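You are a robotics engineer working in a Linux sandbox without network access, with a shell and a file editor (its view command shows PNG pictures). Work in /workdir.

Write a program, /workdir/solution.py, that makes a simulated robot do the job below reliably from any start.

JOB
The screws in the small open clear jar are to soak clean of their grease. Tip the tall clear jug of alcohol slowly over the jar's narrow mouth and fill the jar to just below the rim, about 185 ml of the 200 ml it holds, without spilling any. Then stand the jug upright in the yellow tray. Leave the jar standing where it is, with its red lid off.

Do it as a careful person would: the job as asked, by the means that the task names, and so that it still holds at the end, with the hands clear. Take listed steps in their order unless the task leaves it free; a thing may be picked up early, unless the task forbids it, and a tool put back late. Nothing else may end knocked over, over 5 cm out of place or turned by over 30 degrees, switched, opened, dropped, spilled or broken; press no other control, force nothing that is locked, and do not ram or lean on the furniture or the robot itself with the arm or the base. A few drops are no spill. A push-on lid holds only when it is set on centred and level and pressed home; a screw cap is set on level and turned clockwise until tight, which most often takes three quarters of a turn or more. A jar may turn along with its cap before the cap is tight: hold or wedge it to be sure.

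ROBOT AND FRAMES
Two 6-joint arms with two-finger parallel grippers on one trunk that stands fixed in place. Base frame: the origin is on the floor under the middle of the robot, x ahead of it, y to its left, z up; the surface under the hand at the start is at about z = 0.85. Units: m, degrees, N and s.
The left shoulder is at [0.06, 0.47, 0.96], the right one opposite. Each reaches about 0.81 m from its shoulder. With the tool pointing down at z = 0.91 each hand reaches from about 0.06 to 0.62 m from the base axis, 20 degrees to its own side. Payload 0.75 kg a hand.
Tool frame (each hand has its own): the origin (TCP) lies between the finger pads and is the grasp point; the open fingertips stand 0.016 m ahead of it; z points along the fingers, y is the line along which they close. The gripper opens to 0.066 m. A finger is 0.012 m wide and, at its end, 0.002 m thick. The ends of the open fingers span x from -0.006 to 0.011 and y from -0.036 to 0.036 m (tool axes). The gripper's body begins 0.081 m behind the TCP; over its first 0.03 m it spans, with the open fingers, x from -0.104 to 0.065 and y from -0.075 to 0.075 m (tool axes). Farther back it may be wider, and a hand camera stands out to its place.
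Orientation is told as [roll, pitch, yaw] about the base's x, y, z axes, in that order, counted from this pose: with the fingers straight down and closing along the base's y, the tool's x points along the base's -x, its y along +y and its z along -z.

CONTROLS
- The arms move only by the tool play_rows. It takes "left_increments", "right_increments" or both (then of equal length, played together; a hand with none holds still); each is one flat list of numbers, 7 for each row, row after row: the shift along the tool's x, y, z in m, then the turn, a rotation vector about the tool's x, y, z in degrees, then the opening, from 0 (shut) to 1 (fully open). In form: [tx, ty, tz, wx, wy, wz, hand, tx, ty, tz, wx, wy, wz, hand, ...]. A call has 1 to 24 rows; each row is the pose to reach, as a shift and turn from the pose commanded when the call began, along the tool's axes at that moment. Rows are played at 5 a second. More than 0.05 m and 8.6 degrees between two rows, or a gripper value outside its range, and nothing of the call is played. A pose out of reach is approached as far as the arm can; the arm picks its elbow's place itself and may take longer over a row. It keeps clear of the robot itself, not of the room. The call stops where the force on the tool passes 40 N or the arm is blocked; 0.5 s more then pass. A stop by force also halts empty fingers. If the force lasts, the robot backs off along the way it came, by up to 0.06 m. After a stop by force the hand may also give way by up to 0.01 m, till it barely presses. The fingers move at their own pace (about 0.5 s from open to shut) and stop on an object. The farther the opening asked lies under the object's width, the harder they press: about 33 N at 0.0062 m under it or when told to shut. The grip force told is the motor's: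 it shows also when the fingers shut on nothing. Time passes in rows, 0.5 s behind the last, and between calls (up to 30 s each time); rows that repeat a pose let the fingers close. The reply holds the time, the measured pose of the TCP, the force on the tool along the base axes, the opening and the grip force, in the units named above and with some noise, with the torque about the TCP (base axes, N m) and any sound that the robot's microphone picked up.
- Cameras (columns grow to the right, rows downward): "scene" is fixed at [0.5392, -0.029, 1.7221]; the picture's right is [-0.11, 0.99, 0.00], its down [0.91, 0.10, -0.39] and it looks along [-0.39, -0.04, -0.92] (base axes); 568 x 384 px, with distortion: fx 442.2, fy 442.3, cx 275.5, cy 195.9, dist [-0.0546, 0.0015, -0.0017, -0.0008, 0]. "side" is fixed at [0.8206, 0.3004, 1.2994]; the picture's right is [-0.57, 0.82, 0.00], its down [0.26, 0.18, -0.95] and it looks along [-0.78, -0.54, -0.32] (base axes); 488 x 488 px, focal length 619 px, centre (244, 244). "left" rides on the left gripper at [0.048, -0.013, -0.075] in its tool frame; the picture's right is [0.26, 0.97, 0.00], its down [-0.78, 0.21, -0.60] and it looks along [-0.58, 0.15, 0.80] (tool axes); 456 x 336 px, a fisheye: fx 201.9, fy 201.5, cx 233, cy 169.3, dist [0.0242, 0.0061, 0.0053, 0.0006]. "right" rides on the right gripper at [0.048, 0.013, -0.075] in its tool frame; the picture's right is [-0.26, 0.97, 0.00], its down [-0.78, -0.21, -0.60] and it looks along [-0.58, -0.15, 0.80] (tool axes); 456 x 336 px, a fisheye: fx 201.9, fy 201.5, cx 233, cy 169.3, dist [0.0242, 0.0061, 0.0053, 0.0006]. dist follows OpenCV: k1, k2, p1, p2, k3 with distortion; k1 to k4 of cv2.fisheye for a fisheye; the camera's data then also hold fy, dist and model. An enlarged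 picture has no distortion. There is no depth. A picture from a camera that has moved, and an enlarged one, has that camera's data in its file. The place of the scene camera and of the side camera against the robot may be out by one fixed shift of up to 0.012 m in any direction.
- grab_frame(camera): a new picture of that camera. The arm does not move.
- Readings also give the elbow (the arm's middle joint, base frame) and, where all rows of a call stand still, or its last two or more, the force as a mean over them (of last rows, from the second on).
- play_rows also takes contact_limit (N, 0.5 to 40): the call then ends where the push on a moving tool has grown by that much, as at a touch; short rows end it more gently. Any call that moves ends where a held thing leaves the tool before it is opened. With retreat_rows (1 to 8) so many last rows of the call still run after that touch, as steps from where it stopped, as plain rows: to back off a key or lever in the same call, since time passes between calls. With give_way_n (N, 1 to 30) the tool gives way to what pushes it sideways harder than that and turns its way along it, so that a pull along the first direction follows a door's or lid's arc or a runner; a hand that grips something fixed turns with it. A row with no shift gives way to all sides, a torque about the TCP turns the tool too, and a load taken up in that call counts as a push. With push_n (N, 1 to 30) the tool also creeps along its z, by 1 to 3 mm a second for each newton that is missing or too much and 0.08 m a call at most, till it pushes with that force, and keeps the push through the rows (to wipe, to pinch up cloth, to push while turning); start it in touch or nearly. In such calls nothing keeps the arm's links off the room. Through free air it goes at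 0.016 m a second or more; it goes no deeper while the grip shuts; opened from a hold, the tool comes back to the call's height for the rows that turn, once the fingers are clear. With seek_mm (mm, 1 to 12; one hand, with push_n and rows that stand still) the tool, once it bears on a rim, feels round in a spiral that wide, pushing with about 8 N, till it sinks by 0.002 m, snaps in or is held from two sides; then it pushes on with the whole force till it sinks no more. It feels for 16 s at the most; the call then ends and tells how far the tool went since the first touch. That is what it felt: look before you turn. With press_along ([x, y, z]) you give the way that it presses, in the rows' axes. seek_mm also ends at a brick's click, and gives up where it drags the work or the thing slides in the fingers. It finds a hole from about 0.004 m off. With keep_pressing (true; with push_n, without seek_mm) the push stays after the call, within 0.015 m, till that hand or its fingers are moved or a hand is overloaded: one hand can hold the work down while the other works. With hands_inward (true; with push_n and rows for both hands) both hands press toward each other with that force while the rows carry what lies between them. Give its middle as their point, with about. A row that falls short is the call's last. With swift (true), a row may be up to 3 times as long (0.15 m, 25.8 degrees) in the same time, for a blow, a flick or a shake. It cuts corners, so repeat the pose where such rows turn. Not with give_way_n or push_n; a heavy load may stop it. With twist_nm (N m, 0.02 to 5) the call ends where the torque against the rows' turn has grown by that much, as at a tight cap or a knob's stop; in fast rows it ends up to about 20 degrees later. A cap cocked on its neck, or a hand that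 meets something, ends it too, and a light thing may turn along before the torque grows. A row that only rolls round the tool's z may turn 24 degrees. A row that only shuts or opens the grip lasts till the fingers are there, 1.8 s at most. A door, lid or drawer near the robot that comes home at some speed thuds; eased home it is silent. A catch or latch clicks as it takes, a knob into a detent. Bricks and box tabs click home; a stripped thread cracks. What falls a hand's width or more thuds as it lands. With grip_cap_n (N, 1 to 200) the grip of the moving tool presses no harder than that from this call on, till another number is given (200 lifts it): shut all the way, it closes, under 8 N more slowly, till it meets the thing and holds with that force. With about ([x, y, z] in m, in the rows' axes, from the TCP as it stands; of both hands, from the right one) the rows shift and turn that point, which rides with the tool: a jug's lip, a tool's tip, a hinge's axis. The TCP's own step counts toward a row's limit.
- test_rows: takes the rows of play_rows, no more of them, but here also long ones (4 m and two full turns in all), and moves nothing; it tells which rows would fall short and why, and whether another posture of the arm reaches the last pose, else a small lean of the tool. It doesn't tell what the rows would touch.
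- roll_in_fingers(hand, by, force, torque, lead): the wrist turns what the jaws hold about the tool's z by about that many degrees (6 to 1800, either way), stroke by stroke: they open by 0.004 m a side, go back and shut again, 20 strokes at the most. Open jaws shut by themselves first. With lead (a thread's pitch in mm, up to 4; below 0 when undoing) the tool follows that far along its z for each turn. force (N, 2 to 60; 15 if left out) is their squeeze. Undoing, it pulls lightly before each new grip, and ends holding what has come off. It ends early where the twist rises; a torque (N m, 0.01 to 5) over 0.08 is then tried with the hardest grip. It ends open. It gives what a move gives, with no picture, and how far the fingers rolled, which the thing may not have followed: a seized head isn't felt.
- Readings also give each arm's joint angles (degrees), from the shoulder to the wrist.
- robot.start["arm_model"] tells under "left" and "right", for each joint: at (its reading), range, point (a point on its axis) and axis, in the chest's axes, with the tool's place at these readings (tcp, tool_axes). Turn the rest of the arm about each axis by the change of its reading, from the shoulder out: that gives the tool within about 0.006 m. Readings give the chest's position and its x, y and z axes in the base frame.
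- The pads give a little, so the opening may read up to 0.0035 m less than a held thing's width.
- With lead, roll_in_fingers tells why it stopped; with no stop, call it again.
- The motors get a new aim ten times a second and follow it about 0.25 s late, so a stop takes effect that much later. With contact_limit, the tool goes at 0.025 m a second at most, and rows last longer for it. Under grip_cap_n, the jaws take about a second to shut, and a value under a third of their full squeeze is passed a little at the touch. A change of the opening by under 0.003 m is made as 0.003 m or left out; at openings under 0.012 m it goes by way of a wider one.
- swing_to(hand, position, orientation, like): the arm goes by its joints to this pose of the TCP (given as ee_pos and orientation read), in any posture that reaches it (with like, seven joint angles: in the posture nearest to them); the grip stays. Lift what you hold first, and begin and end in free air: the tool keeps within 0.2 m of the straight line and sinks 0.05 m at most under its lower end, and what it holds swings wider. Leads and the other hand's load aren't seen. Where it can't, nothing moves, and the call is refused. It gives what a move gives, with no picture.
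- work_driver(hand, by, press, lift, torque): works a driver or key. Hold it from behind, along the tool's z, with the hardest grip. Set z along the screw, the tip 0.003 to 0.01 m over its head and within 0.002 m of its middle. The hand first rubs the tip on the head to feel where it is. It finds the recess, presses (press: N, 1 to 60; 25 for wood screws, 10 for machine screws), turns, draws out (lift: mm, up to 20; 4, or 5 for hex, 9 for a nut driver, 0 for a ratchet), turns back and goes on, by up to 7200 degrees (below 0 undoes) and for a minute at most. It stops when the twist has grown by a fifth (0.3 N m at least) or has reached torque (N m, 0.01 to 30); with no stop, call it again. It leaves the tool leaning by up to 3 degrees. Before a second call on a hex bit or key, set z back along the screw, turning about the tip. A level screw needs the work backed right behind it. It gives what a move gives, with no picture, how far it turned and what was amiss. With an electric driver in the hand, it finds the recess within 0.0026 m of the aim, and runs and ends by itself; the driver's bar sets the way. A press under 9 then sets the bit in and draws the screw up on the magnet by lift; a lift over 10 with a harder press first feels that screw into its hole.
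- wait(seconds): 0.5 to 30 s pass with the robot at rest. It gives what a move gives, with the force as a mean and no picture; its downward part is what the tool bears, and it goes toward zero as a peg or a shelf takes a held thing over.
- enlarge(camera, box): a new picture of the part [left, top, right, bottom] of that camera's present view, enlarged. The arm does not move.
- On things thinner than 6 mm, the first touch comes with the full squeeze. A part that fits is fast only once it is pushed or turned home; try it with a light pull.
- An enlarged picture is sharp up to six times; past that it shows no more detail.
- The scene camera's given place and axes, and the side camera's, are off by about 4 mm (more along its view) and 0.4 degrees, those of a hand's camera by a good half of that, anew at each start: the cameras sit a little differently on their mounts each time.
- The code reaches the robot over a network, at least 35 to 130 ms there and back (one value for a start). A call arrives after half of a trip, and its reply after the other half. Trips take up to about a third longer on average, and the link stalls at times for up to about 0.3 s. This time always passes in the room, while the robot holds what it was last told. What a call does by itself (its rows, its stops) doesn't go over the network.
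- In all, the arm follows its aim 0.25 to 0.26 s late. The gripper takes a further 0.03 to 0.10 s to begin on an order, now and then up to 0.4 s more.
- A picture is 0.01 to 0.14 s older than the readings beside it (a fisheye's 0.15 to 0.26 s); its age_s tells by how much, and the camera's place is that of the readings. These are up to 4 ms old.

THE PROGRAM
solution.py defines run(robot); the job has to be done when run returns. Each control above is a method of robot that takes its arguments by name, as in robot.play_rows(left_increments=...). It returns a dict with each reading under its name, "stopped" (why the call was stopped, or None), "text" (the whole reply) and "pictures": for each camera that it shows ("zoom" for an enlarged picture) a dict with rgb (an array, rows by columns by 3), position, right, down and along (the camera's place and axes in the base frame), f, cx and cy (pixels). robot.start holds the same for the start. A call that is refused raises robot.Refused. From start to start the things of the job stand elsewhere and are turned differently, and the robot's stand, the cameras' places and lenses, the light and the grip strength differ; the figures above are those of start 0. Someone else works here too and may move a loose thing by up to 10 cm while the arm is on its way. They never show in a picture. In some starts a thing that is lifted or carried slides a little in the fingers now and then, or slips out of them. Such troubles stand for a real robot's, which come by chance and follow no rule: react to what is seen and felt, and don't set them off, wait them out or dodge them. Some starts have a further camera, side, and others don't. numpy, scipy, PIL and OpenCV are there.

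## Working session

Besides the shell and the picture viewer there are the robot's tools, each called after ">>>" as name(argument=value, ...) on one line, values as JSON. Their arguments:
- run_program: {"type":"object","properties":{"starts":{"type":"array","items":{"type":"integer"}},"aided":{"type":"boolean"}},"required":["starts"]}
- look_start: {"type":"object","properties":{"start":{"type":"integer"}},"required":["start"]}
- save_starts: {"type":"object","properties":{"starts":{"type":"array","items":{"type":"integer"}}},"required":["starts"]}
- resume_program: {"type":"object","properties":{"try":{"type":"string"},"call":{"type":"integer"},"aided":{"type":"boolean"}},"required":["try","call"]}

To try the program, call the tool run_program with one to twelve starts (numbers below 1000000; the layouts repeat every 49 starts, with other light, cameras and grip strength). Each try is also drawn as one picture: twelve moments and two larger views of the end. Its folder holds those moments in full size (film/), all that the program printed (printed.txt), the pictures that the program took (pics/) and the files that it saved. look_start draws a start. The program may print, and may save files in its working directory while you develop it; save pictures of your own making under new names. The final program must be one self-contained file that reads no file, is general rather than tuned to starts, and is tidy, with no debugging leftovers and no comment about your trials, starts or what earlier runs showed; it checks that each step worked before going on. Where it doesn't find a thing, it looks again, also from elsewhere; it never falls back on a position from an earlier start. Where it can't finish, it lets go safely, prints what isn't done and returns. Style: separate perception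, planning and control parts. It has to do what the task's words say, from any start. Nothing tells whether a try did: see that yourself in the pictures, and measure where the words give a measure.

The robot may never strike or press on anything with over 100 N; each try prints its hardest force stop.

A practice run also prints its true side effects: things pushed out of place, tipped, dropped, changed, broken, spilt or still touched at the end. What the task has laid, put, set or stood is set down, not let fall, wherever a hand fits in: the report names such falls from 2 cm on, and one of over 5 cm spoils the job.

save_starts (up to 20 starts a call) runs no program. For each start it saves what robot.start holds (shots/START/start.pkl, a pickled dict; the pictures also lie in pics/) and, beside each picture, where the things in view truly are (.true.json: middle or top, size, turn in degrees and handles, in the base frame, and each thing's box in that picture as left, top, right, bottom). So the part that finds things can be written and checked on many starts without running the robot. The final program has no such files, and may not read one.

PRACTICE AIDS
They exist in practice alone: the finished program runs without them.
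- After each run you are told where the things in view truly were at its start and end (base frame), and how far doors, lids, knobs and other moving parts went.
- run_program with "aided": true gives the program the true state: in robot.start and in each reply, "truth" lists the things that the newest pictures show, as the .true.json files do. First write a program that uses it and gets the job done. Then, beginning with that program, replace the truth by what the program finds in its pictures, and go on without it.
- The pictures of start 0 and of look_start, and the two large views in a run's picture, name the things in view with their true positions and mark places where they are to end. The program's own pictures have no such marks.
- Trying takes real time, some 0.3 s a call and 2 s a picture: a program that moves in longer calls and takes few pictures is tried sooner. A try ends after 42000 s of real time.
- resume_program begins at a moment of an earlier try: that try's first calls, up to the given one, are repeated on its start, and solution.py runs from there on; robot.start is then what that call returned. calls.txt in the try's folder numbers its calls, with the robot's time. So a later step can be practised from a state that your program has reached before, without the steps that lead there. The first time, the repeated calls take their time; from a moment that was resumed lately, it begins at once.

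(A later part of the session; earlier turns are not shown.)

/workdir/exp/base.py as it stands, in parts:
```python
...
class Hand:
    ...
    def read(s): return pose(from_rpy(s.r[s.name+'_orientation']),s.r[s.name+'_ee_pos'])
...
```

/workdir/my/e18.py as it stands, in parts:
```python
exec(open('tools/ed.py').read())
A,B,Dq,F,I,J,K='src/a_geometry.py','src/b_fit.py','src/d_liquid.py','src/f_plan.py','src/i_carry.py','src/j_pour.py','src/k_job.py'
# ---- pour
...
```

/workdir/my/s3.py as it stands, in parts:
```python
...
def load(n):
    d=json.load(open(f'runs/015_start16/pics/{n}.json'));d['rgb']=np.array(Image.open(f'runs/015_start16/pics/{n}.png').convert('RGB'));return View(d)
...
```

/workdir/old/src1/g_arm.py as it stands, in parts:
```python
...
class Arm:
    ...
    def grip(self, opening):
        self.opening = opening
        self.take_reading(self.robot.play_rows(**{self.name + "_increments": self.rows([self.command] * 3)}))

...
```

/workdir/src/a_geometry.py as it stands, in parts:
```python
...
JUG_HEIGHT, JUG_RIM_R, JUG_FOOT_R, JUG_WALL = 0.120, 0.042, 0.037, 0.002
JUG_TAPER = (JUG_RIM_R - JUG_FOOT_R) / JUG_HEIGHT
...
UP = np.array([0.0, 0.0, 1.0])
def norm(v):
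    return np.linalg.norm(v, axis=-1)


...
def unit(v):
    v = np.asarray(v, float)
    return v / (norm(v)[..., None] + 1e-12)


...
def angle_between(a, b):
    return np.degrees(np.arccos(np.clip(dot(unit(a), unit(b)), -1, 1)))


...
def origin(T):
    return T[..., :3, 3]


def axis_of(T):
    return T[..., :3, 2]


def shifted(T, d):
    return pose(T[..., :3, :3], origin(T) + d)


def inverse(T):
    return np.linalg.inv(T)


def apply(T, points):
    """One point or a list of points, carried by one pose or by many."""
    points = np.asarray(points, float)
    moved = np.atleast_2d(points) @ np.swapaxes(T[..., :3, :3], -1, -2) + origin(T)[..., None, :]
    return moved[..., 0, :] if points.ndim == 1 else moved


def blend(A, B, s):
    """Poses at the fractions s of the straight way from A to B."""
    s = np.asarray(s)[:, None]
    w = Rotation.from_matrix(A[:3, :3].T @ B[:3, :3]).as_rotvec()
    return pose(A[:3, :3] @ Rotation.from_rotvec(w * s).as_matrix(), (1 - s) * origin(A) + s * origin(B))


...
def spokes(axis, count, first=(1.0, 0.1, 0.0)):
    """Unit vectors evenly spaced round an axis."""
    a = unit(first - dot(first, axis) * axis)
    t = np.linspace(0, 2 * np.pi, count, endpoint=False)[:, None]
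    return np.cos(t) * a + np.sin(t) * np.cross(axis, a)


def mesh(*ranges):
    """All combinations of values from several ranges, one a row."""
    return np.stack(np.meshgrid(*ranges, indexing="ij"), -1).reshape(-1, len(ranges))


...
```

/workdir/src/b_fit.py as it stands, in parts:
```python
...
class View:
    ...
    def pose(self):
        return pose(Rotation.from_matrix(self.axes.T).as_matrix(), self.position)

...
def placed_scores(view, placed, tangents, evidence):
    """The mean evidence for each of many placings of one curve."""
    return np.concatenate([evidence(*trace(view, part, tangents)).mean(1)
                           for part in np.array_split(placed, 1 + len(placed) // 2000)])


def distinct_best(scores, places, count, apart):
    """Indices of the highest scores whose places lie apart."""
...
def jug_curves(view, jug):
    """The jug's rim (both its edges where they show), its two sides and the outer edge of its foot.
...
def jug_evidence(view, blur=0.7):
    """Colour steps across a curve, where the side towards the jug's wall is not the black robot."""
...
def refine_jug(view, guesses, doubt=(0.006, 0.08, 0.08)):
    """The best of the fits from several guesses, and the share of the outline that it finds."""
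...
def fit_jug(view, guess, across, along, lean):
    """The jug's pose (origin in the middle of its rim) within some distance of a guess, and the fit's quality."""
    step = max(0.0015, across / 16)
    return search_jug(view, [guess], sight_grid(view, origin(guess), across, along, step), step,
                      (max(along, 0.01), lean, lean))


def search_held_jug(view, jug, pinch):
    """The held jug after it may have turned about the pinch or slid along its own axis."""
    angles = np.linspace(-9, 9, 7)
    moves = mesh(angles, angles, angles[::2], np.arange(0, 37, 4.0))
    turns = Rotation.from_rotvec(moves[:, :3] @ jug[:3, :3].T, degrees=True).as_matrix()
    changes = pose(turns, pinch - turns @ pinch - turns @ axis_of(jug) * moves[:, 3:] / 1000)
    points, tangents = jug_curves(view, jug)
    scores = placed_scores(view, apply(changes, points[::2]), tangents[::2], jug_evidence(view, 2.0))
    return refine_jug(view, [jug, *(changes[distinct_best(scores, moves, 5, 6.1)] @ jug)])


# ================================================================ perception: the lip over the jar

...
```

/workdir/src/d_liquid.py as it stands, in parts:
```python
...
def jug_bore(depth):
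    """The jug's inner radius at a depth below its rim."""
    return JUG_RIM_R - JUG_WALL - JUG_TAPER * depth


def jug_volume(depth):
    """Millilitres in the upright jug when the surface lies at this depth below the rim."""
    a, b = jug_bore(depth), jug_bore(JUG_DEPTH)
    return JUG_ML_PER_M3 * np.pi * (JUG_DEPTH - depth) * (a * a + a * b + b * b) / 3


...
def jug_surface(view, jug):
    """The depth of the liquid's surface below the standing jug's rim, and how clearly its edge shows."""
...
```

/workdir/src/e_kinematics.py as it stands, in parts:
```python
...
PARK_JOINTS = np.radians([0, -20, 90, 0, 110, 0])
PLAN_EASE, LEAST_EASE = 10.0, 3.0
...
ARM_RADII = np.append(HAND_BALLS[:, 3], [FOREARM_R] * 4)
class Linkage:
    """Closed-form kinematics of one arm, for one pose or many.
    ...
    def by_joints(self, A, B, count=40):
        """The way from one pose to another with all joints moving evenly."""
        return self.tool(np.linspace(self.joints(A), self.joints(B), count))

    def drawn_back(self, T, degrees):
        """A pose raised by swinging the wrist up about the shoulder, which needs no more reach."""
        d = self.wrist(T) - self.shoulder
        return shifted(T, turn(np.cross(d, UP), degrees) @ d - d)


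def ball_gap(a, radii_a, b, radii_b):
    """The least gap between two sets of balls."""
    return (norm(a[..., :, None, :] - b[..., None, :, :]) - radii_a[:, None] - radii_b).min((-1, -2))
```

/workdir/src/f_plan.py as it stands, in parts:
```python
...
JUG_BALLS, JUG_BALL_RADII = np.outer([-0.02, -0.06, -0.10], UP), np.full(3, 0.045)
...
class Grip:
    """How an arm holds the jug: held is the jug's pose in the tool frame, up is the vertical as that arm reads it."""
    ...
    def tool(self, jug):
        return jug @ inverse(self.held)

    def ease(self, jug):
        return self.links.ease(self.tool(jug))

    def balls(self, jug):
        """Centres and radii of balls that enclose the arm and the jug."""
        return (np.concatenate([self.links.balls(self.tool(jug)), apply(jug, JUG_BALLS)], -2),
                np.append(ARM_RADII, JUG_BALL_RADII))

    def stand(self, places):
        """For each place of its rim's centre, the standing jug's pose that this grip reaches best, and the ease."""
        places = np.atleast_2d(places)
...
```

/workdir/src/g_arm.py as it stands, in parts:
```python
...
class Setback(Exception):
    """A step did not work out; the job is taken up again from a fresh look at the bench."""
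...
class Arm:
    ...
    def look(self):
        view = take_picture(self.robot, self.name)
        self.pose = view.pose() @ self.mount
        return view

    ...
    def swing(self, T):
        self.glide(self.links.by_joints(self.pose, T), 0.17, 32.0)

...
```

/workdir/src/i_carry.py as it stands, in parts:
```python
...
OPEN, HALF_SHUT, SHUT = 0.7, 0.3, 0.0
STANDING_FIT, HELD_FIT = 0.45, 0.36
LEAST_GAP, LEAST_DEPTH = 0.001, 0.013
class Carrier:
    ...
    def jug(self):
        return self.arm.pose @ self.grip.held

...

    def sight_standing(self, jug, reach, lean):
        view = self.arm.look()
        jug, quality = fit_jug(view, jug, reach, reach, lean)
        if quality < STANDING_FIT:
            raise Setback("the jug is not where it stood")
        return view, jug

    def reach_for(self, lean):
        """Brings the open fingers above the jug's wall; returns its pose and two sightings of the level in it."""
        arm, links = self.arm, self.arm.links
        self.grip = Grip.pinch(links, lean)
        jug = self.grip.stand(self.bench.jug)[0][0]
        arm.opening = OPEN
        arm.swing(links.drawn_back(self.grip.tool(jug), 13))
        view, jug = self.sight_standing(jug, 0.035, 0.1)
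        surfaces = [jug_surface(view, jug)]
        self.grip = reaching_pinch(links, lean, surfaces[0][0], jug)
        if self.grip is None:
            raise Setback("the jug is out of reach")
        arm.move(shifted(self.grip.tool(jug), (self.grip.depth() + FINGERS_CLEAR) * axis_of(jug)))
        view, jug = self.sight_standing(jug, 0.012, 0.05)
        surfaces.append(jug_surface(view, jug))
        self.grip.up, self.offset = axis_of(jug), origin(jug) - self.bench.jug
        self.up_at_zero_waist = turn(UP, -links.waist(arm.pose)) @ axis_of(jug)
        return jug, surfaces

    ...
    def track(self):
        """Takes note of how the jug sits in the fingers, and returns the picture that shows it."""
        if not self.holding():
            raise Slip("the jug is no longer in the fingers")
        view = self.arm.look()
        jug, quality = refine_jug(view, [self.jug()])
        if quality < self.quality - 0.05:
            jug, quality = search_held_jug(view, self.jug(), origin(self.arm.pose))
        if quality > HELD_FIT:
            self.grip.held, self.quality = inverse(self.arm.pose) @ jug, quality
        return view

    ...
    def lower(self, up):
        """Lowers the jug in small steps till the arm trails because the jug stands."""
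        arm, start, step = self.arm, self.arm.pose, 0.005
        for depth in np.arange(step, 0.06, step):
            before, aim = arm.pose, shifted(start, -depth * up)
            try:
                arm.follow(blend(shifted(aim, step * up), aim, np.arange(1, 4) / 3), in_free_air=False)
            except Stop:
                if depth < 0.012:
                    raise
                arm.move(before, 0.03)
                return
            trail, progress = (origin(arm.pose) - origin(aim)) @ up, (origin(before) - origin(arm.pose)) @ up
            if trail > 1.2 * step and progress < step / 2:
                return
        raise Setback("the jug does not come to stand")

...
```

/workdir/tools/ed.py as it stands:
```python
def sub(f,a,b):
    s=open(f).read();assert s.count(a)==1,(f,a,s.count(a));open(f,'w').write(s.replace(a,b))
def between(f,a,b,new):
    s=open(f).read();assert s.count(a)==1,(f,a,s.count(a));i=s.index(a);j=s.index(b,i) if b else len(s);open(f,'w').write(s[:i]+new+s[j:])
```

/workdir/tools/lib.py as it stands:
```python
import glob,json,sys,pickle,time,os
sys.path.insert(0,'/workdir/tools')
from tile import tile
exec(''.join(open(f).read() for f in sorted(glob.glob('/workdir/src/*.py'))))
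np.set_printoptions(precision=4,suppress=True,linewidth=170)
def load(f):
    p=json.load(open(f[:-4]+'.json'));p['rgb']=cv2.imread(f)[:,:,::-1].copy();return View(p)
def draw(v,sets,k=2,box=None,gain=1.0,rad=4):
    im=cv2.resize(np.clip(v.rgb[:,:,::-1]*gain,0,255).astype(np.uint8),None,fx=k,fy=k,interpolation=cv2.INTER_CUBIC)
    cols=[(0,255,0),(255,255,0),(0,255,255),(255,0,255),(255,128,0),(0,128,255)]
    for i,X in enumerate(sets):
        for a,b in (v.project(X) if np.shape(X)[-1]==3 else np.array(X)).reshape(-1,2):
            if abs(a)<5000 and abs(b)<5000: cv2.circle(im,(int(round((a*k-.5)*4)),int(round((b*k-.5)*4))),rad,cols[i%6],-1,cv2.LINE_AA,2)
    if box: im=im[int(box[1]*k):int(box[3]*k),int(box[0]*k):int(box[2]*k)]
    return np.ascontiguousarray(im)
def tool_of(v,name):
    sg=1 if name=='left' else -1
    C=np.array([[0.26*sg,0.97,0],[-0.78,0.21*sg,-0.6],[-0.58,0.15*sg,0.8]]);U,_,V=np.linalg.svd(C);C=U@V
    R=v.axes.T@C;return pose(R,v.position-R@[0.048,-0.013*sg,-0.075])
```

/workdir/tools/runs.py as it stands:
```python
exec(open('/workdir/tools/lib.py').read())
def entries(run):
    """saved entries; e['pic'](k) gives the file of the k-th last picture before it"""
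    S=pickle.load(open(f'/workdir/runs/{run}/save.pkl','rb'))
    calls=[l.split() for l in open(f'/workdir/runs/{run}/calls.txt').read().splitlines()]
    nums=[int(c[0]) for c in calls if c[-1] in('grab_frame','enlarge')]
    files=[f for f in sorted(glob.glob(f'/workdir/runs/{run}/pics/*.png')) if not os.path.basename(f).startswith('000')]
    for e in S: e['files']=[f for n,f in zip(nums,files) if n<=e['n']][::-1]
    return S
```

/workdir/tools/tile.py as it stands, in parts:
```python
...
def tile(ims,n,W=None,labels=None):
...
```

View /workdir/my/a.png

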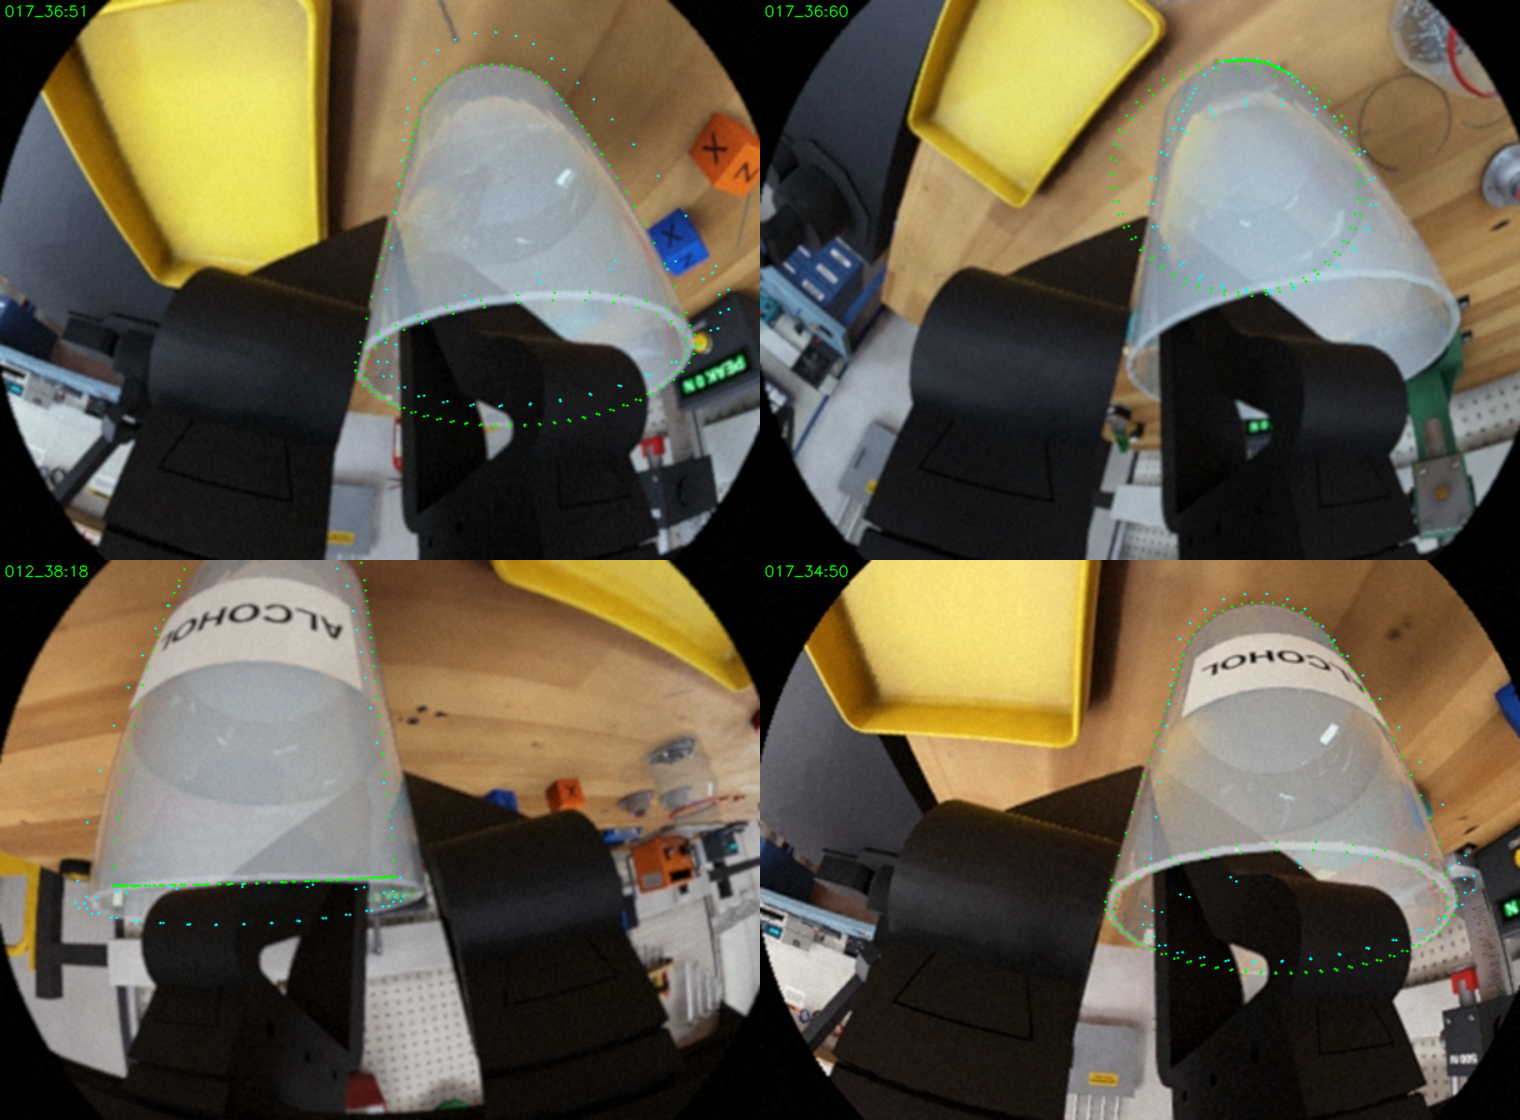

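```bash
cd /workdir; cat > my/e19.py <<'P'
exec(open('tools/ed.py').read())
f='src/b_fit.py'
between(f,'def search_held_jug(','# ================================================================ perception: the lip over the jar','''def can_be_held(jug, tool):
    """Whether the jug's wall passes between the finger pads."""
    pinch = apply(inverse(jug), origin(tool))
    return -0.014 < -pinch[2] < 0.045 and abs(norm(pinch[:2]) - JUG_RIM_R - JUG_TAPER * pinch[2] + 0.002) < 0.008


def search_held_jug(view, jug, tool):
    """The held jug after it may have turned about the pinch, settled between the pads or slid along its own axis."""
    moves = mesh(np.linspace(-6, 6, 5), np.linspace(-16, 16, 9), np.linspace(-18, 18, 7), [-3.5, 0, 3.5],
                 np.arange(-4, 37, 4.0))
    across, pinch = tool[:3, 1], origin(tool)
    axes = np.array([unit(np.cross(across, axis_of(jug))), across, axis_of(jug)])
    turns = Rotation.from_rotvec(moves[:, :3] @ axes, degrees=True).as_matrix()
    changes = pose(turns, pinch - turns @ pinch + (moves[:, 3:4] * across - moves[:, 4:] * (turns @ axes[2])) / 1000)
    points, tangents = jug_curves(view, jug)
    scores = placed_scores(view, apply(changes, points[::2]), tangents[::2], jug_evidence(view, 2.0))
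    fits = [refine_jug(view, [guess]) for guess in (jug, *(changes[distinct_best(scores, moves, 8, 8.1)] @ jug))]
    return max([fit for fit in fits if can_be_held(fit[0], tool)] or [(jug, 0.0)], key=lambda fit: fit[1])


''')
f='src/i_carry.py'
sub(f,"search_held_jug(view, self.jug(), origin(self.arm.pose))","search_held_jug(view, self.jug(), self.arm.pose)")
P
cat tools/ed.py; cp src/b_fit.py my/b_fit_old.py; python my/e19.py; grep -n "def can_be_held" -B3 -A28 src/b_fit.py | tail -14
cat > my/ev5.py <<'P'
exec(open('tools/runs.py').read())
ST,TR=pickle.load(open('my/d1.pkl','rb'))
part=int(sys.argv[1]);rng=np.random.default_rng(part);R=[]
L=[t for t in TR if not t['id'].startswith('017_36') and t['gap']<0.01][part::14]
for t in L:
    v=load(t['file']);true,tq=refine_jug(v,[t['jug']]);tool=t['tool'];p=origin(tool)
    depth=-apply(inverse(true),p)[2]
    w=rng.uniform(-1,1,3)*[5,13,15];s=rng.uniform(0,max(0.034-depth,0.0))
    Rm=Rotation.from_rotvec(w@np.array([unit(np.cross(tool[:3,1],axis_of(true))),tool[:3,1],axis_of(true)]),degrees=True).as_matrix()
    g=pose(Rm,p-Rm@p+rng.uniform(-.004,.004)*tool[:3,1])@shifted(true,s*axis_of(true))
    t0=time.time();j,q=search_held_jug(v,g,tool);t0=time.time()-t0
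    d=norm(origin(j)-origin(true))*1e3;a=angle_between(axis_of(j),axis_of(true));R.append((tq,q,d,a,t0))
    if d>2.5 or a>2: print(t['id'],'%.2f %.2f d %.1f a %.1f depth %.0f'%(tq,q,d,a,depth*1e3),np.round(w),flush=True)
print(len(R));print(np.round(np.percentile(R,[0,5,50,95,100],axis=0).T,2))
if part==0:
  for t in TR:
    if t['prev'][0]=='stand':
        v=load(t['file']);j,q=search_held_jug(v,t['prev'][1],t['tool']);tq=refine_jug(v,[t['jug']])[1]
        if norm(origin(j)-origin(t['jug']))>0.002 or q<0.5: print('pinch',t['id'],'%.2f %.2f'%(tq,q),np.round((origin(j)-origin(t['jug']))*1e3,1))
P
(timeout 570 python my/ev5.py 0 > my/o0.txt 2>&1 & timeout 570 python my/ev5.py 7 > my/o1.txt 2>&1; wait); cat my/o0.txt my/o1.txt
```

```text
def sub(f,a,b):
    s=open(f).read();assert s.count(a)==1,(f,a,s.count(a));open(f,'w').write(s.replace(a,b))
def between(f,a,b,new):
    s=open(f).read();assert s.count(a)==1,(f,a,s.count(a));i=s.index(a);j=s.index(b,i) if b else len(s);open(f,'w').write(s[:i]+new+s[j:])
263-    scores = placed_scores(view, apply(changes, points[::2]), tangents[::2], jug_evidence(view, 2.0))
264-    fits = [refine_jug(view, [guess]) for guess in (jug, *(changes[distinct_best(scores, moves, 8, 8.1)] @ jug))]
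265-    return max([fit for fit in fits if can_be_held(fit[0], tool)] or [(jug, 0.0)], key=lambda fit: fit[1])
266-
267-
268-# ================================================================ perception: the lip over the jar
269-
270-LIP_STEP = 0.002
271-
272-
273-def consensus(values, doubts):
274-    """The weighted mean of the measurements that agree best, and which of them those are."""
275-    values, doubts = np.array(values), np.array(doubts)
276-    trials = np.linspace(values.min(), values.max(), 60)[:, None]
012_7:24 0.49 0.42 d 36.7 a 5.5 depth 27 [ 2.  5. 13.]
015_28:234 0.49 0.51 d 1.0 a 2.6 depth 17 [-1. -2. -0.]
016_34:167 0.53 0.54 d 0.5 a 3.7 depth 7 [-4.  6. -7.]
90
[[ 0.44  0.48  0.54  0.6   0.62]
 [ 0.42  0.48  0.55  0.6   0.63]
 [ 0.    0.    0.04  0.36 36.71]
 [ 0.    0.01  0.03  0.56  5.52]
 [ 0.39  0.4   0.42  0.45  0.46]]
pinch 012_38:18 0.48 0.49 [-0.5  0.5  0.2]
pinch 012_38:60 0.49 0.49 [ 0.1  0.  -0. ]
pinch 012_38:95 0.17 0.57 [-6.3 -7.7 -0.7]
pinch 012_7:19 0.50 0.50 [-0.1  0.   0. ]
pinch 015_14:56 0.58 0.58 [-4.4  1.1 -0.4]
pinch 017_36:51 0.37 0.54 [-3.1  2.3 47.1]
012_38:97 0.21 0.57 d 5.4 a 10.0 depth 26 [-3.  8. -4.]
016_34:357 0.53 0.54 d 0.4 a 2.3 depth 12 [ 1. -1.  8.]
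89
[[ 0.21  0.49  0.55  0.6   0.62]
 [ 0.39  0.5   0.55  0.6   0.62]
 [ 0.    0.    0.03  0.36  5.4 ]
 [ 0.    0.    0.02  0.55 10.01]
 [ 0.39  0.4   0.42  0.44  0.46]]
```

```bash
cd /workdir; cat > my/e20.py <<'P'
exec(open('tools/ed.py').read())
f='src/b_fit.py'
sub(f,"distinct_best(scores, moves, 8, 8.1)","distinct_best(scores, moves, 14, 8.1)")
f='src/i_carry.py'
sub(f,"STANDING_FIT, HELD_FIT = 0.45, 0.36","STANDING_FIT, CLOSE_FIT, HELD_FIT = 0.5, 0.43, 0.42")
sub(f,"if quality < self.quality - 0.05:","if quality < max(self.quality - 0.05, STANDING_FIT):")
between(f,"    def sight_standing(","    def reach_for(",'''    def sight_standing(self, expected, reach, lean):
        """A picture of the standing jug and its pose. A rim that seems too low is the liquid's edge, mistaken."""
        view = self.arm.look()
        jug, quality = fit_jug(view, expected, reach, reach, lean)
        if quality < (CLOSE_FIT if self.round_wall else STANDING_FIT) or jug[2, 3] < expected[2, 3] - 0.016:
            raise Setback("the jug is not where it stood")
        return view, jug

''')
sub(f,"arm.swing(links.drawn_back(self.grip.tool(jug), 13))","arm.swing(self.grip.viewing(jug))")
sub(f,"np.arange(step, 0.06, step)","np.arange(step, 0.12, step)")
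f='src/f_plan.py'
sub(f,'''    def ease(self, jug):
        return self.links.ease(self.tool(jug))
''','''    def ease(self, jug):
        return self.links.ease(self.tool(jug))

    def viewing(self, jug):
        """A tool pose above the standing jug that shows it clear of the fingers, as nearly as the arm reaches."""
        tool = self.tool(jug)
        clear = shifted(tool, origin(jug) - apply(tool, [-0.005, 0.03 * self.links.side, 0.095]))
        tools = blend(clear, self.links.drawn_back(tool, 13), np.linspace(0, 1, 11))
        return tools[np.minimum(self.links.ease(tools), PLAN_EASE).argmax()]
''')
P
python my/e20.py; cat > my/ev6.py <<'P'
exec(open('tools/runs.py').read())
st=pickle.load(open('shots/0/start.pkl','rb'));L=Linkage(st,'left')
for lean in (0,10,20,30,38):
    g=Grip.pinch(L,lean);R=[]
    for p in mesh(np.arange(.27,.58,.03),np.arange(-.2,.5,.03),[0.97]):
        j,e=g.stand(p)
        if e[0]<LEAST_EASE: continue
        T=g.viewing(j[0]);way=L.by_joints(L.tool(PARK_JOINTS),T)
        B=L.balls(way);gap=ball_gap(B,ARM_RADII,apply(j[0],JUG_BALLS),JUG_BALL_RADII).min()
        R.append((*apply(inverse(T),p)*1e3,T[2,3]*1e3-970,L.ease(T),L.ease(way).min(),gap*1e3))
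    print(lean,len(R));print(np.round(np.percentile(R,[0,10,50,90,100],axis=0).T))
ST,TR=pickle.load(open('my/d1.pkl','rb'))
q=np.array([refine_jug(load(t['file']),[t['jug']])[1] for t in TR[::2]]);print(np.round(np.percentile(q,[0,1,2,3,5,10,50]),2),[(TR[::2][i]['id'],round(q[i],2)) for i in np.argsort(q)[:22]])
P
timeout 500 python my/ev6.py | sed 's/np.float64//g'
```

```text
0 171
[[-13.  -9.  -5.  -5.   6.]
 [ 30.  30.  30.  47.  77.]
 [ 86.  90.  95.  95.  95.]
 [ 83.  88.  94.  94.  94.]
 [ 10.  11.  29.  34.  35.]
 [ 10.  11.  14.  14.  14.]
 [ 49.  50.  53.  53.  55.]]
10 177
[[-7. -5. -5. -5. -4.]
 [30. 30. 30. 32. 67.]
 [90. 95. 95. 95. 95.]
 [85. 91. 91. 91. 91.]
 [10. 13. 40. 45. 46.]
 [10. 13. 14. 14. 14.]
 [51. 53. 53. 53. 56.]]
20 188
[[-5. -5. -5. -5. -3.]
 [30. 30. 30. 30. 42.]
 [95. 95. 95. 95. 95.]
 [86. 86. 86. 86. 86.]
 [11. 28. 46. 57. 58.]
 [11. 14. 14. 14. 14.]
 [52. 52. 52. 52. 53.]]
30 202
[[-5. -5. -5. -5. -5.]
 [30. 30. 30. 30. 30.]
 [95. 95. 95. 95. 95.]
 [78. 78. 78. 78. 78.]
 [21. 30. 44. 47. 50.]
 [14. 14. 14. 14. 14.]
 [50. 50. 50. 50. 50.]]
38 215
[[-5. -5. -5. -5. -5.]
 [30. 30. 30. 30. 30.]
 [95. 95. 95. 95. 95.]
 [70. 70. 70. 70. 70.]
 [26. 33. 38. 44. 48.]
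 [14. 14. 14. 14. 14.]
 [44. 49. 49. 49. 49.]]
[0.17 0.38 0.45 0.47 0.49 0.5  0.55] [('012_38:95', (0.17)), ('017_36:74', (0.37)), ('017_36:60', (0.37)), ('017_36:56', (0.38)), ('017_36:78', (0.38)), ('017_36:92', (0.38)), ('017_36:96', (0.38)), ('012_38:20', (0.38)), ('012_38:24', (0.39)), ('012_38:26', (0.4)), ('012_38:30', (0.4)), ('017_36:52', (0.41)), ('015_11:131', (0.44)), ('015_28:225', (0.45)), ('015_11:116', (0.46)), ('015_25:57', (0.47)), ('012_20:47', (0.47)), ('017_29:49', (0.47)), ('015_11:94', (0.47)), ('015_24:60', (0.47)), ('015_16:56', (0.48)), ('015_28:251', (0.48))]
```

```bash
cd /workdir; cat my/wet2.py my/wet3.py; python my/wet3.py 017_start17 017_start22 017_start33 017_start34 017_start28 017_start24 017_start26 017_start29 017_start3 017_start6; python my/wet2.py 5 340 017_start17 017_start22 017_start33 017_start34 017_start28 017_start24 017_start26 017_start29 017_start3 017_start6
```

```text
exec(open('/workdir/tools/runs.py').read())
import re
ims=[];labs=[]
for run in sys.argv[3:]:
    S=[e for e in entries(run) if e['kind']=='wet']
    if len(S)<4: continue
    log=open(f'runs/{run}/log.txt').read()
    jar=S[0]['jar'];y=re.findall(r'take_places yaw (\S+)',log)
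    if not y: continue
    yaw=float(y[-1])
    s=np.arange(-0.15,0.15,0.0005);n=len(s)
    g=mesh(s,s,[0.0]);P=jar*[1,1,0]+0.85*UP+g[:,1:2]*heading(yaw)-g[:,0:1]*heading(yaw+90)
    def get(es):
        out=np.zeros((n,n))
        for e in es:
            v=load(e['files'][0]);uv=v.project(P).reshape(n,n,2)
            out=np.where(v.inside(uv,2),np.log(sample(cv2.GaussianBlur(v.rgb,(0,0),1.0),uv)+10).mean(-1),out)
        return out
    A,B=get(S[:2]),get(S[-2:])
    d=B-A;d-=np.median(d[A>0]);d[(A==0)|(B==0)]=0
    st=re.findall(r'style (.*)',log)
    ims.append(cv2.cvtColor(np.clip(128+d*900,0,255).astype(np.uint8),cv2.COLOR_GRAY2BGR));labs.append(run+' '+(st[0] if st else ''))
cv2.imwrite('my/a.png',tile(ims,int(sys.argv[1]),int(sys.argv[2]),labs))
exec(open('/workdir/tools/runs.py').read())
import re
def wetmap(run):
    E=entries(run);S=[e for e in E if e['kind']=='wet']
    log=open(f'runs/{run}/log.txt').read();y=re.findall(r'take_places yaw (\S+)',log)
    if len(S)<4 or not y: return None
    jar=S[0]['jar'];yaw=float(y[-1]);s=np.arange(-0.15,0.15,0.0005);n=len(s)
    g=mesh(s,s,[0.0]);P=jar*[1,1,0]+0.85*UP+g[:,1:2]*heading(yaw)-g[:,0:1]*heading(yaw+90)
    def get(es):
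        out=np.zeros((n,n));col=np.zeros((n,n,3));m=np.zeros((n,n),np.uint8)
        for e in es:
            v=load(e['files'][0]);uv=v.project(P).reshape(n,n,2);ins=v.inside(uv,3)
            c=sample(cv2.GaussianBlur(v.rgb,(0,0),1.0),uv)
            out=np.where(ins,np.log(c+10).mean(-1),out);col=np.where(ins[...,None],c,col)
        pts=apply(standing(jar),1.12*JAR_POINTS);pts=v.at_height(pts.T[:,:,None].transpose(1,2,0)[:,0].T.T[0],0.85)*0+np.array([v.at_height(p,0.85) for p in pts])-jar
        cv2.fillConvexPoly(m,cv2.convexHull(np.int32(np.c_[pts@heading(yaw),-pts@heading(yaw+90)]/0.0005+n/2)),1)
        return out,col,m
    (A,ca,m),(B,cb,_)=get(S[:2]),get(S[-2:])
    def wood(c):
        r,g,b=np.moveaxis(c+8,-1,0);y=(2*g-r-b)/(r+g+b);bl=np.log(b/r);ok=c.sum(-1)>0
        near=np.hypot(*np.meshgrid(s,s))<0.07
        return ok&(abs(y-np.median(y[ok&near]))<0.06)&(abs(bl-np.median(bl[ok&near]))<0.3)
    ok=cv2.erode(np.uint8(wood(ca)&cv2.morphologyEx(np.uint8(wood(cb)),cv2.MORPH_CLOSE,np.ones((9,9)))>0)&(1-m),np.ones((7,7)))>0
    d=np.float32(B-A);d[~ok]=np.median(d[ok]);d=cv2.GaussianBlur(d,(0,0),1.5)
    bg=cv2.GaussianBlur(cv2.morphologyEx(cv2.GaussianBlur(d,(0,0),2),cv2.MORPH_CLOSE,cv2.getStructuringElement(cv2.MORPH_ELLIPSE,(61,61))),(0,0),8)
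    w=(bg-d>0.05)&ok
    return w,ok,g.reshape(n,n,3),E,log
if __name__=='__main__':
  ims=[];labs=[]
  for run in sys.argv[1:]:
    r=wetmap(run)
    if r is None: continue
    w,ok,g,E,log=r
    area=w.sum()*0.25;left=(w&(g[...,0]<0)).sum()/max(w.sum(),1);front=(w&(g[...,1]>0)).sum()/max(w.sum(),1)
    txt=''
    for i,e in enumerate(E):
        if e['kind']=='portion':
            m=[x for x in E[:i] if x['kind']=='measure'][-1];s=m['state'];sl=np.radians(90-s[3])-JUG_TAPER;c=(s[2]-RING_TO_MOUTH-(JAR_NECK_R+s[0])*np.tan(sl))*np.cos(sl)
            lv=[x for x in E[i:] if x['kind']=='level'][0]
            txt+=' | b%.0f a%4.1f s%4.1f gap%4.1f ml%3.0f'%(tilt_holding(e['volume']),s[0]*1e3,s[1]*1e3,c*1e3,lv['result'][0])
    sk=re.findall(r'skew (\S+)',log);ln=re.findall(r'plan_leg (.)\w+ lean (\d+) pours True',log)
    print('%-13s area %4.0f left %.2f front %.2f'%(run,area,left,front),'%s%-2s'%ln[-1],'%3s'%(sk[-1] if sk else ''),txt)
    ims.append(cv2.cvtColor(np.uint8(ok*200-w*200),cv2.COLOR_GRAY2BGR));labs.append(run+' %.0f'%area)
  cv2.imwrite('my/a.png',tile(ims,6,260,labs))
017_start17   area 1169 left 0.63 front 0.54 l10   0  | b58 a 1.4 s-0.1 gap 6.0 ml128 | b70 a 1.2 s-3.0 gap15.1 ml180
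017_start22   area  518 left 0.68 front 0.48 l0    0  | b51 a 0.5 s-0.1 gap 2.3 ml 95 | b61 a 4.5 s 4.2 gap 2.9 ml182
017_start33   area  120 left 0.23 front 0.86 r10 -35  | b54 a 2.7 s-0.6 gap 2.8 ml103 | b64 a 2.7 s 1.8 gap 3.7 ml182
017_start34   area 1347 left 0.80 front 0.70 l0  -35  | b54 a 2.5 s-0.1 gap 2.0 ml132 | b66 a-1.8 s-1.4 gap10.0 ml181
017_start28   area 1939 left 0.81 front 0.36 l0    0  | b53 a 0.8 s 1.5 gap 3.4 ml120 | b64 a-3.1 s 3.4 gap 6.0 ml193
017_start24   area  953 left 0.55 front 0.47 r20 -50  | b49 a-2.4 s-0.6 gap 7.4 ml 80 | b59 a 5.5 s 3.0 gap 1.4 ml191
017_start26   area 1356 left 0.28 front 0.46 r0    0  | b48 a-0.6 s-0.2 gap 3.3 ml100 | b59 a 3.0 s 0.8 gap 6.3 ml184
017_start29   area  932 left 0.47 front 0.45 r20 -35  | b48 a 0.4 s 0.3 gap 2.5 ml 83 | b58 a 0.2 s-1.3 gap 5.5 ml186
017_start3    area 1338 left 0.61 front 0.36 l0    0  | b53 a 1.5 s-1.2 gap 1.1 ml110 | b64 a 2.1 s-0.0 gap10.8 ml182
017_start6    area 1747 left 0.12 front 0.58 r0    0  | b51 a-0.3 s-1.0 gap 4.4 ml100 | b62 a-1.4 s-4.4 gap 9.9 ml186
```

View /workdir/my/a.png

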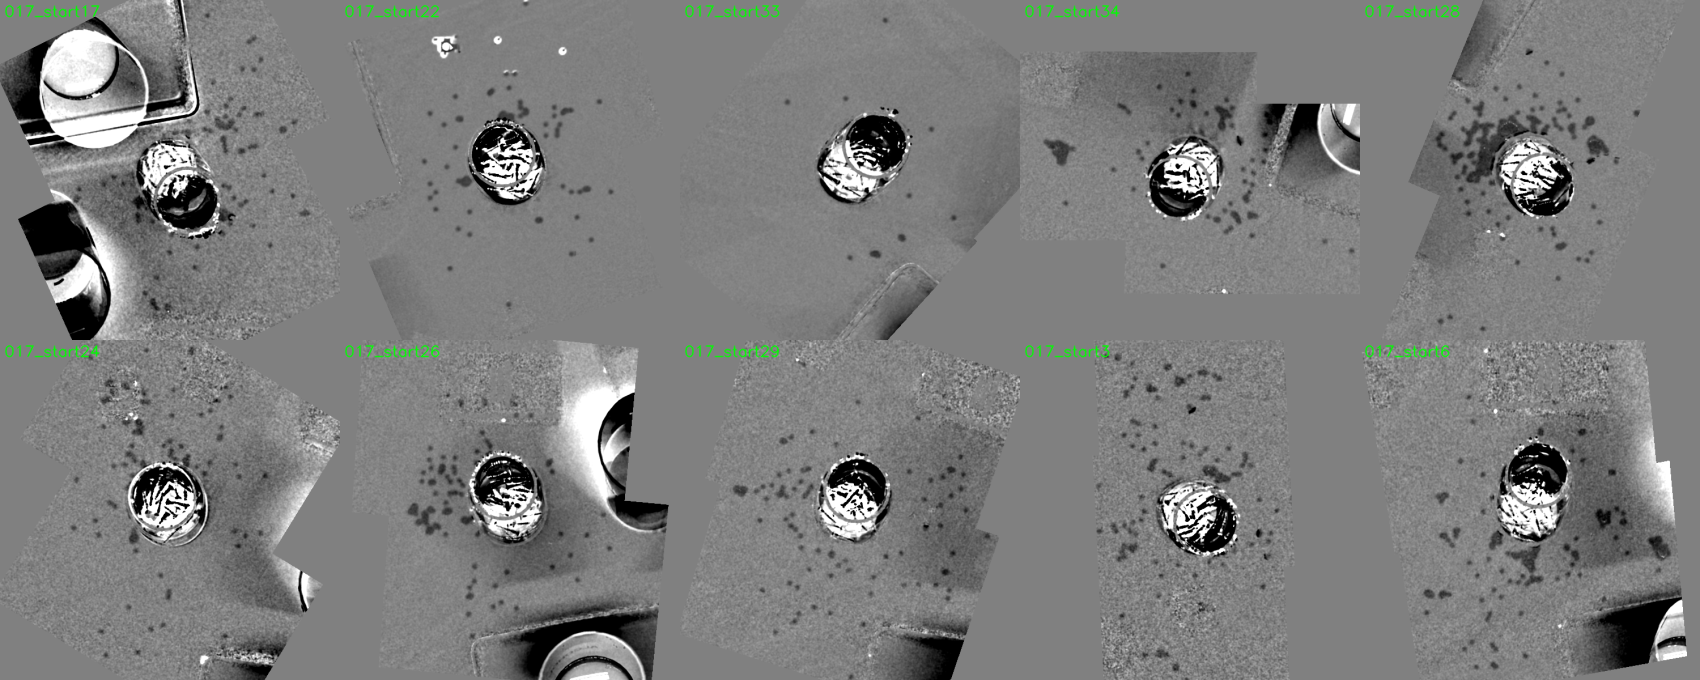

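```bash
cd /workdir; ls runs/017_start35; for r in runs/01[2567]_*; do if [ -f $r/log.txt ]; then awk -v r=$r '/jug_surface/{s=s" "$4"/"$6"("$8")"} /jar_content/{s=s" JAR"$7; j=1} /jug_surface/&&j{k=1} END{if(k)print r,s}' $r/log.txt; fi; done | cut -c1-260; cat shots/0/pics/000_scene.true.json | python -c "
import json,sys
for t in json.load(sys.stdin)['things'][:4]: print(t)"
```

```text
calls.txt
film
film.png
log.txt
pics
printed.txt
save.pkl
solution.py
runs/015_start16  53.0/279(0.46) 53.5/277(0.29) JAR103 JAR189 97.0/80(0.27) 98.0/76(0.58)
runs/015_start28  53.0/279(0.59) 53.0/279(0.51) 52.0/284(0.58) 52.0/284(0.60) 73.5/184(0.10) 86.0/128(0.36) 77.0/168(0.11) 88.0/119(0.55) JAR112 JAR119 JAR122 JAR120 47.0/308(0.05) 85.5/130(0.14) JAR182
runs/016_start22  47.5/306(0.59) 50.0/294(0.54) 48.5/301(0.23) 93.5/95(0.17) 54.5/272(0.19) 56.5/263(0.39) JAR113 JAR182 92.5/99(0.23) 88.5/117(0.30)
runs/017_start22  47.5/306(0.58) 50.0/294(0.54) 48.5/301(0.22) 93.0/97(0.17) 47.5/306(0.19) 93.0/97(0.17) JAR95 JAR182 89.5/113(0.36) 84.0/137(0.41)
runs/017_start3  51.5/286(0.48) 52.5/282(0.50) 53.0/279(0.39) 53.5/277(0.49) JAR110 JAR182 90.0/110(0.21) 91.0/106(0.52)
{'name': 'alcohol jug', 'centre': [0.435, -0.108, 0.91], 'size': [0.084, 0.082, 0.12], 'yaw': 132.0, 'tilt': 0, 'foot_top_z': [0.85, 0.97], 'box': [210, 286, 260, 341]}
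{'name': 'screw jar', 'centre': [0.347, 0.03, 0.891], 'size': [0.066, 0.066, 0.083], 'yaw': -93.0, 'tilt': 0, 'foot_top_z': [0.85, 0.933], 'box': [299, 261, 336, 301]}
{'name': 'kitting tray floor', 'top': [0.275, -0.119, 0.853], 'size': [0.176, 0.116], 'yaw': -90.0}
{'name': 'kitting tray', 'centre': [0.275, -0.119, 0.865], 'size': [0.2, 0.14, 0.03], 'yaw': -90.0, 'tilt': 0, 'foot_top_z': [0.85, 0.88], 'box': [191, 200, 299, 279]}
```

```bash
cd /workdir; cat > my/c1.py <<'P'
exec(open('tools/runs.py').read())
ims=[];labs=[];R=[]
for run in sorted(os.listdir('runs')):
    if run[:3] not in('015','016','017'): continue
    E=entries(run);lv=[i for i,e in enumerate(E) if e['kind']=='level']
    if len(lv)!=2: continue
    out=[]
    for part in (E[:lv[0]],E[lv[-1]:]):
        S=[]
        for e in part:
            if e['kind']=='track' and angle_between(axis_of(e['jug']),UP)<7:
                v=load(e['files'][0]);d,s=jug_surface(v,e['jug']);S.append((d,s,e))
        out.append(S)
    if not out[0] or not out[1]: continue
    a,b=[max(S,key=lambda x:x[1]) for S in out]
    ml=E[lv[-1]]['result'][0]
    print(run,' '.join('%.1f(%.2f)'%(d*1e3,s) for d,s,e in out[0][:4]),'|',' '.join('%.1f(%.2f)'%(d*1e3,s) for d,s,e in out[1][:3]),'loss %.0f jar %.0f'%((jug_volume(a[0])-jug_volume(b[0]))/1.06,ml))
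    if run[:3]=='017' and len(ims)<8:
      for d,s,e in (a,b):
        v=load(e['files'][0]);j=e['jug'];ims.append(draw(v,[origin(j)-d*axis_of(j)+jug_bore(d)*spokes(axis_of(j),24)],3,gain=170/np.percentile(v.rgb,85),box=(110,10,360,230)));labs.append(run+' %.1f'%(d*1e3))
cv2.imwrite('my/a.png',tile(ims,4,440,labs))
P
python my/c1.py
```

```text
015_start1 29.5(-0.03) 62.5(0.12) 62.5(0.14) | 105.5(0.50) 104.5(0.43) loss 180 jar 192
015_start11 50.0(0.29) 50.0(0.18) 50.5(0.18) 50.0(0.18) | 91.5(0.33) 91.0(0.36) loss 179 jar 189
015_start14 64.0(0.19) 64.0(0.20) 64.0(0.19) 64.0(0.18) | 100.5(0.15) 107.5(0.25) 107.5(0.16) loss 186 jar 186
015_start16 54.0(0.12) 54.0(0.17) 54.0(0.17) 54.0(0.16) | 96.0(0.30) 95.5(0.30) 96.0(0.29) loss 177 jar 189
015_start24 46.0(0.27) 46.0(0.28) 46.0(0.30) 46.5(0.30) | 88.0(0.46) 87.5(0.45) loss 180 jar 191
015_start25 54.5(0.16) 53.5(0.26) 53.5(0.25) 53.5(0.26) | 97.0(0.32) 97.0(0.28) loss 186 jar 195
015_start30 60.0(0.27) 59.0(0.29) 58.5(0.29) 58.5(0.29) | 99.5(0.42) 99.5(0.40) loss 171 jar 185
015_start37 57.0(0.11) 58.0(0.15) 58.0(0.15) 58.0(0.15) | 95.5(0.07) 98.0(0.21) 98.0(0.18) loss 168 jar 184
015_start38 47.0(0.37) 46.5(0.40) 46.5(0.42) 46.5(0.41) | 88.0(0.30) 87.0(0.22) loss 183 jar 190
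016_start10 37.0(0.04) 43.5(0.05) 44.5(0.26) 45.0(0.27) | 84.5(0.24) 84.0(0.24) loss 168 jar 184
016_start13 63.5(0.33) 63.0(0.34) 63.0(0.34) 62.5(0.36) | 104.5(0.35) 104.5(0.35) loss 169 jar 184
016_start17 62.5(0.53) 63.0(0.38) 63.0(0.38) 64.5(0.30) | 103.5(0.17) 102.5(0.21) loss 168 jar 179
016_start18 49.0(0.21) 48.5(0.20) 48.5(0.17) 48.5(0.18) | 86.0(0.17) 89.5(0.17) 89.0(0.17) loss 161 jar 181
016_start22 48.5(0.36) 48.0(0.29) 48.0(0.31) 48.0(0.32) | 91.5(0.22) 91.0(0.24) 92.0(0.21) loss 194 jar 182
016_start23 45.5(0.28) 45.5(0.28) 45.5(0.28) 45.5(0.28) | 84.5(0.25) 85.0(0.22) 88.0(0.25) loss 170 jar 191
016_start26 45.0(0.24) 45.0(0.26) 45.0(0.26) 45.0(0.26) | 83.5(0.15) 85.5(0.18) loss 177 jar 187
016_start32 46.0(0.24) 47.5(0.26) 47.5(0.33) 47.5(0.33) | 90.0(0.25) 89.5(0.25) loss 184 jar 195
016_start8 44.5(0.32) 44.0(0.32) 44.5(0.33) 44.0(0.32) | 85.0(0.36) 84.0(0.38) loss 173 jar 184
017_start17 42.0(0.08) 62.5(0.04) 62.5(0.05) 62.5(0.05) | 104.5(0.14) 104.5(0.12) loss 277 jar 180
017_start22 48.5(0.28) 49.5(0.23) 49.0(0.23) 49.0(0.23) | 89.5(0.25) 89.5(0.25) 38.5(0.10) loss 180 jar 182
017_start24 46.0(0.33) 46.0(0.28) 46.0(0.26) 46.0(0.27) | 87.5(0.46) 87.5(0.45) loss 181 jar 191
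017_start26 45.0(0.23) 45.0(0.21) 45.0(0.22) 45.0(0.22) | 85.0(0.31) 85.0(0.32) loss 175 jar 184
017_start28 53.0(0.37) 52.5(0.17) 52.5(0.17) 51.5(0.17) | 29.0(0.12) 97.0(0.13) loss 188 jar 193
017_start29 43.5(0.26) 43.5(0.33) 44.0(0.32) 44.0(0.34) | 84.5(0.24) 84.0(0.26) loss 175 jar 186
017_start3 25.5(0.19) 55.5(0.18) 54.5(0.18) 51.0(0.20) | 54.0(0.14) 54.5(0.16) 86.5(0.21) loss 168 jar 182
017_start33 55.0(0.11) 54.0(0.20) 54.0(0.20) 54.0(0.20) | 94.5(0.30) 94.0(0.30) loss 171 jar 182
017_start34 56.0(0.17) 57.0(0.16) 57.0(0.15) 54.0(0.12) | 54.5(0.17) 77.5(0.15) 51.5(0.16) loss 2 jar 181
017_start6 49.5(0.27) 49.0(0.26) 49.0(0.25) 49.5(0.24) | 90.0(0.21) 89.5(0.22) loss 173 jar 186
```

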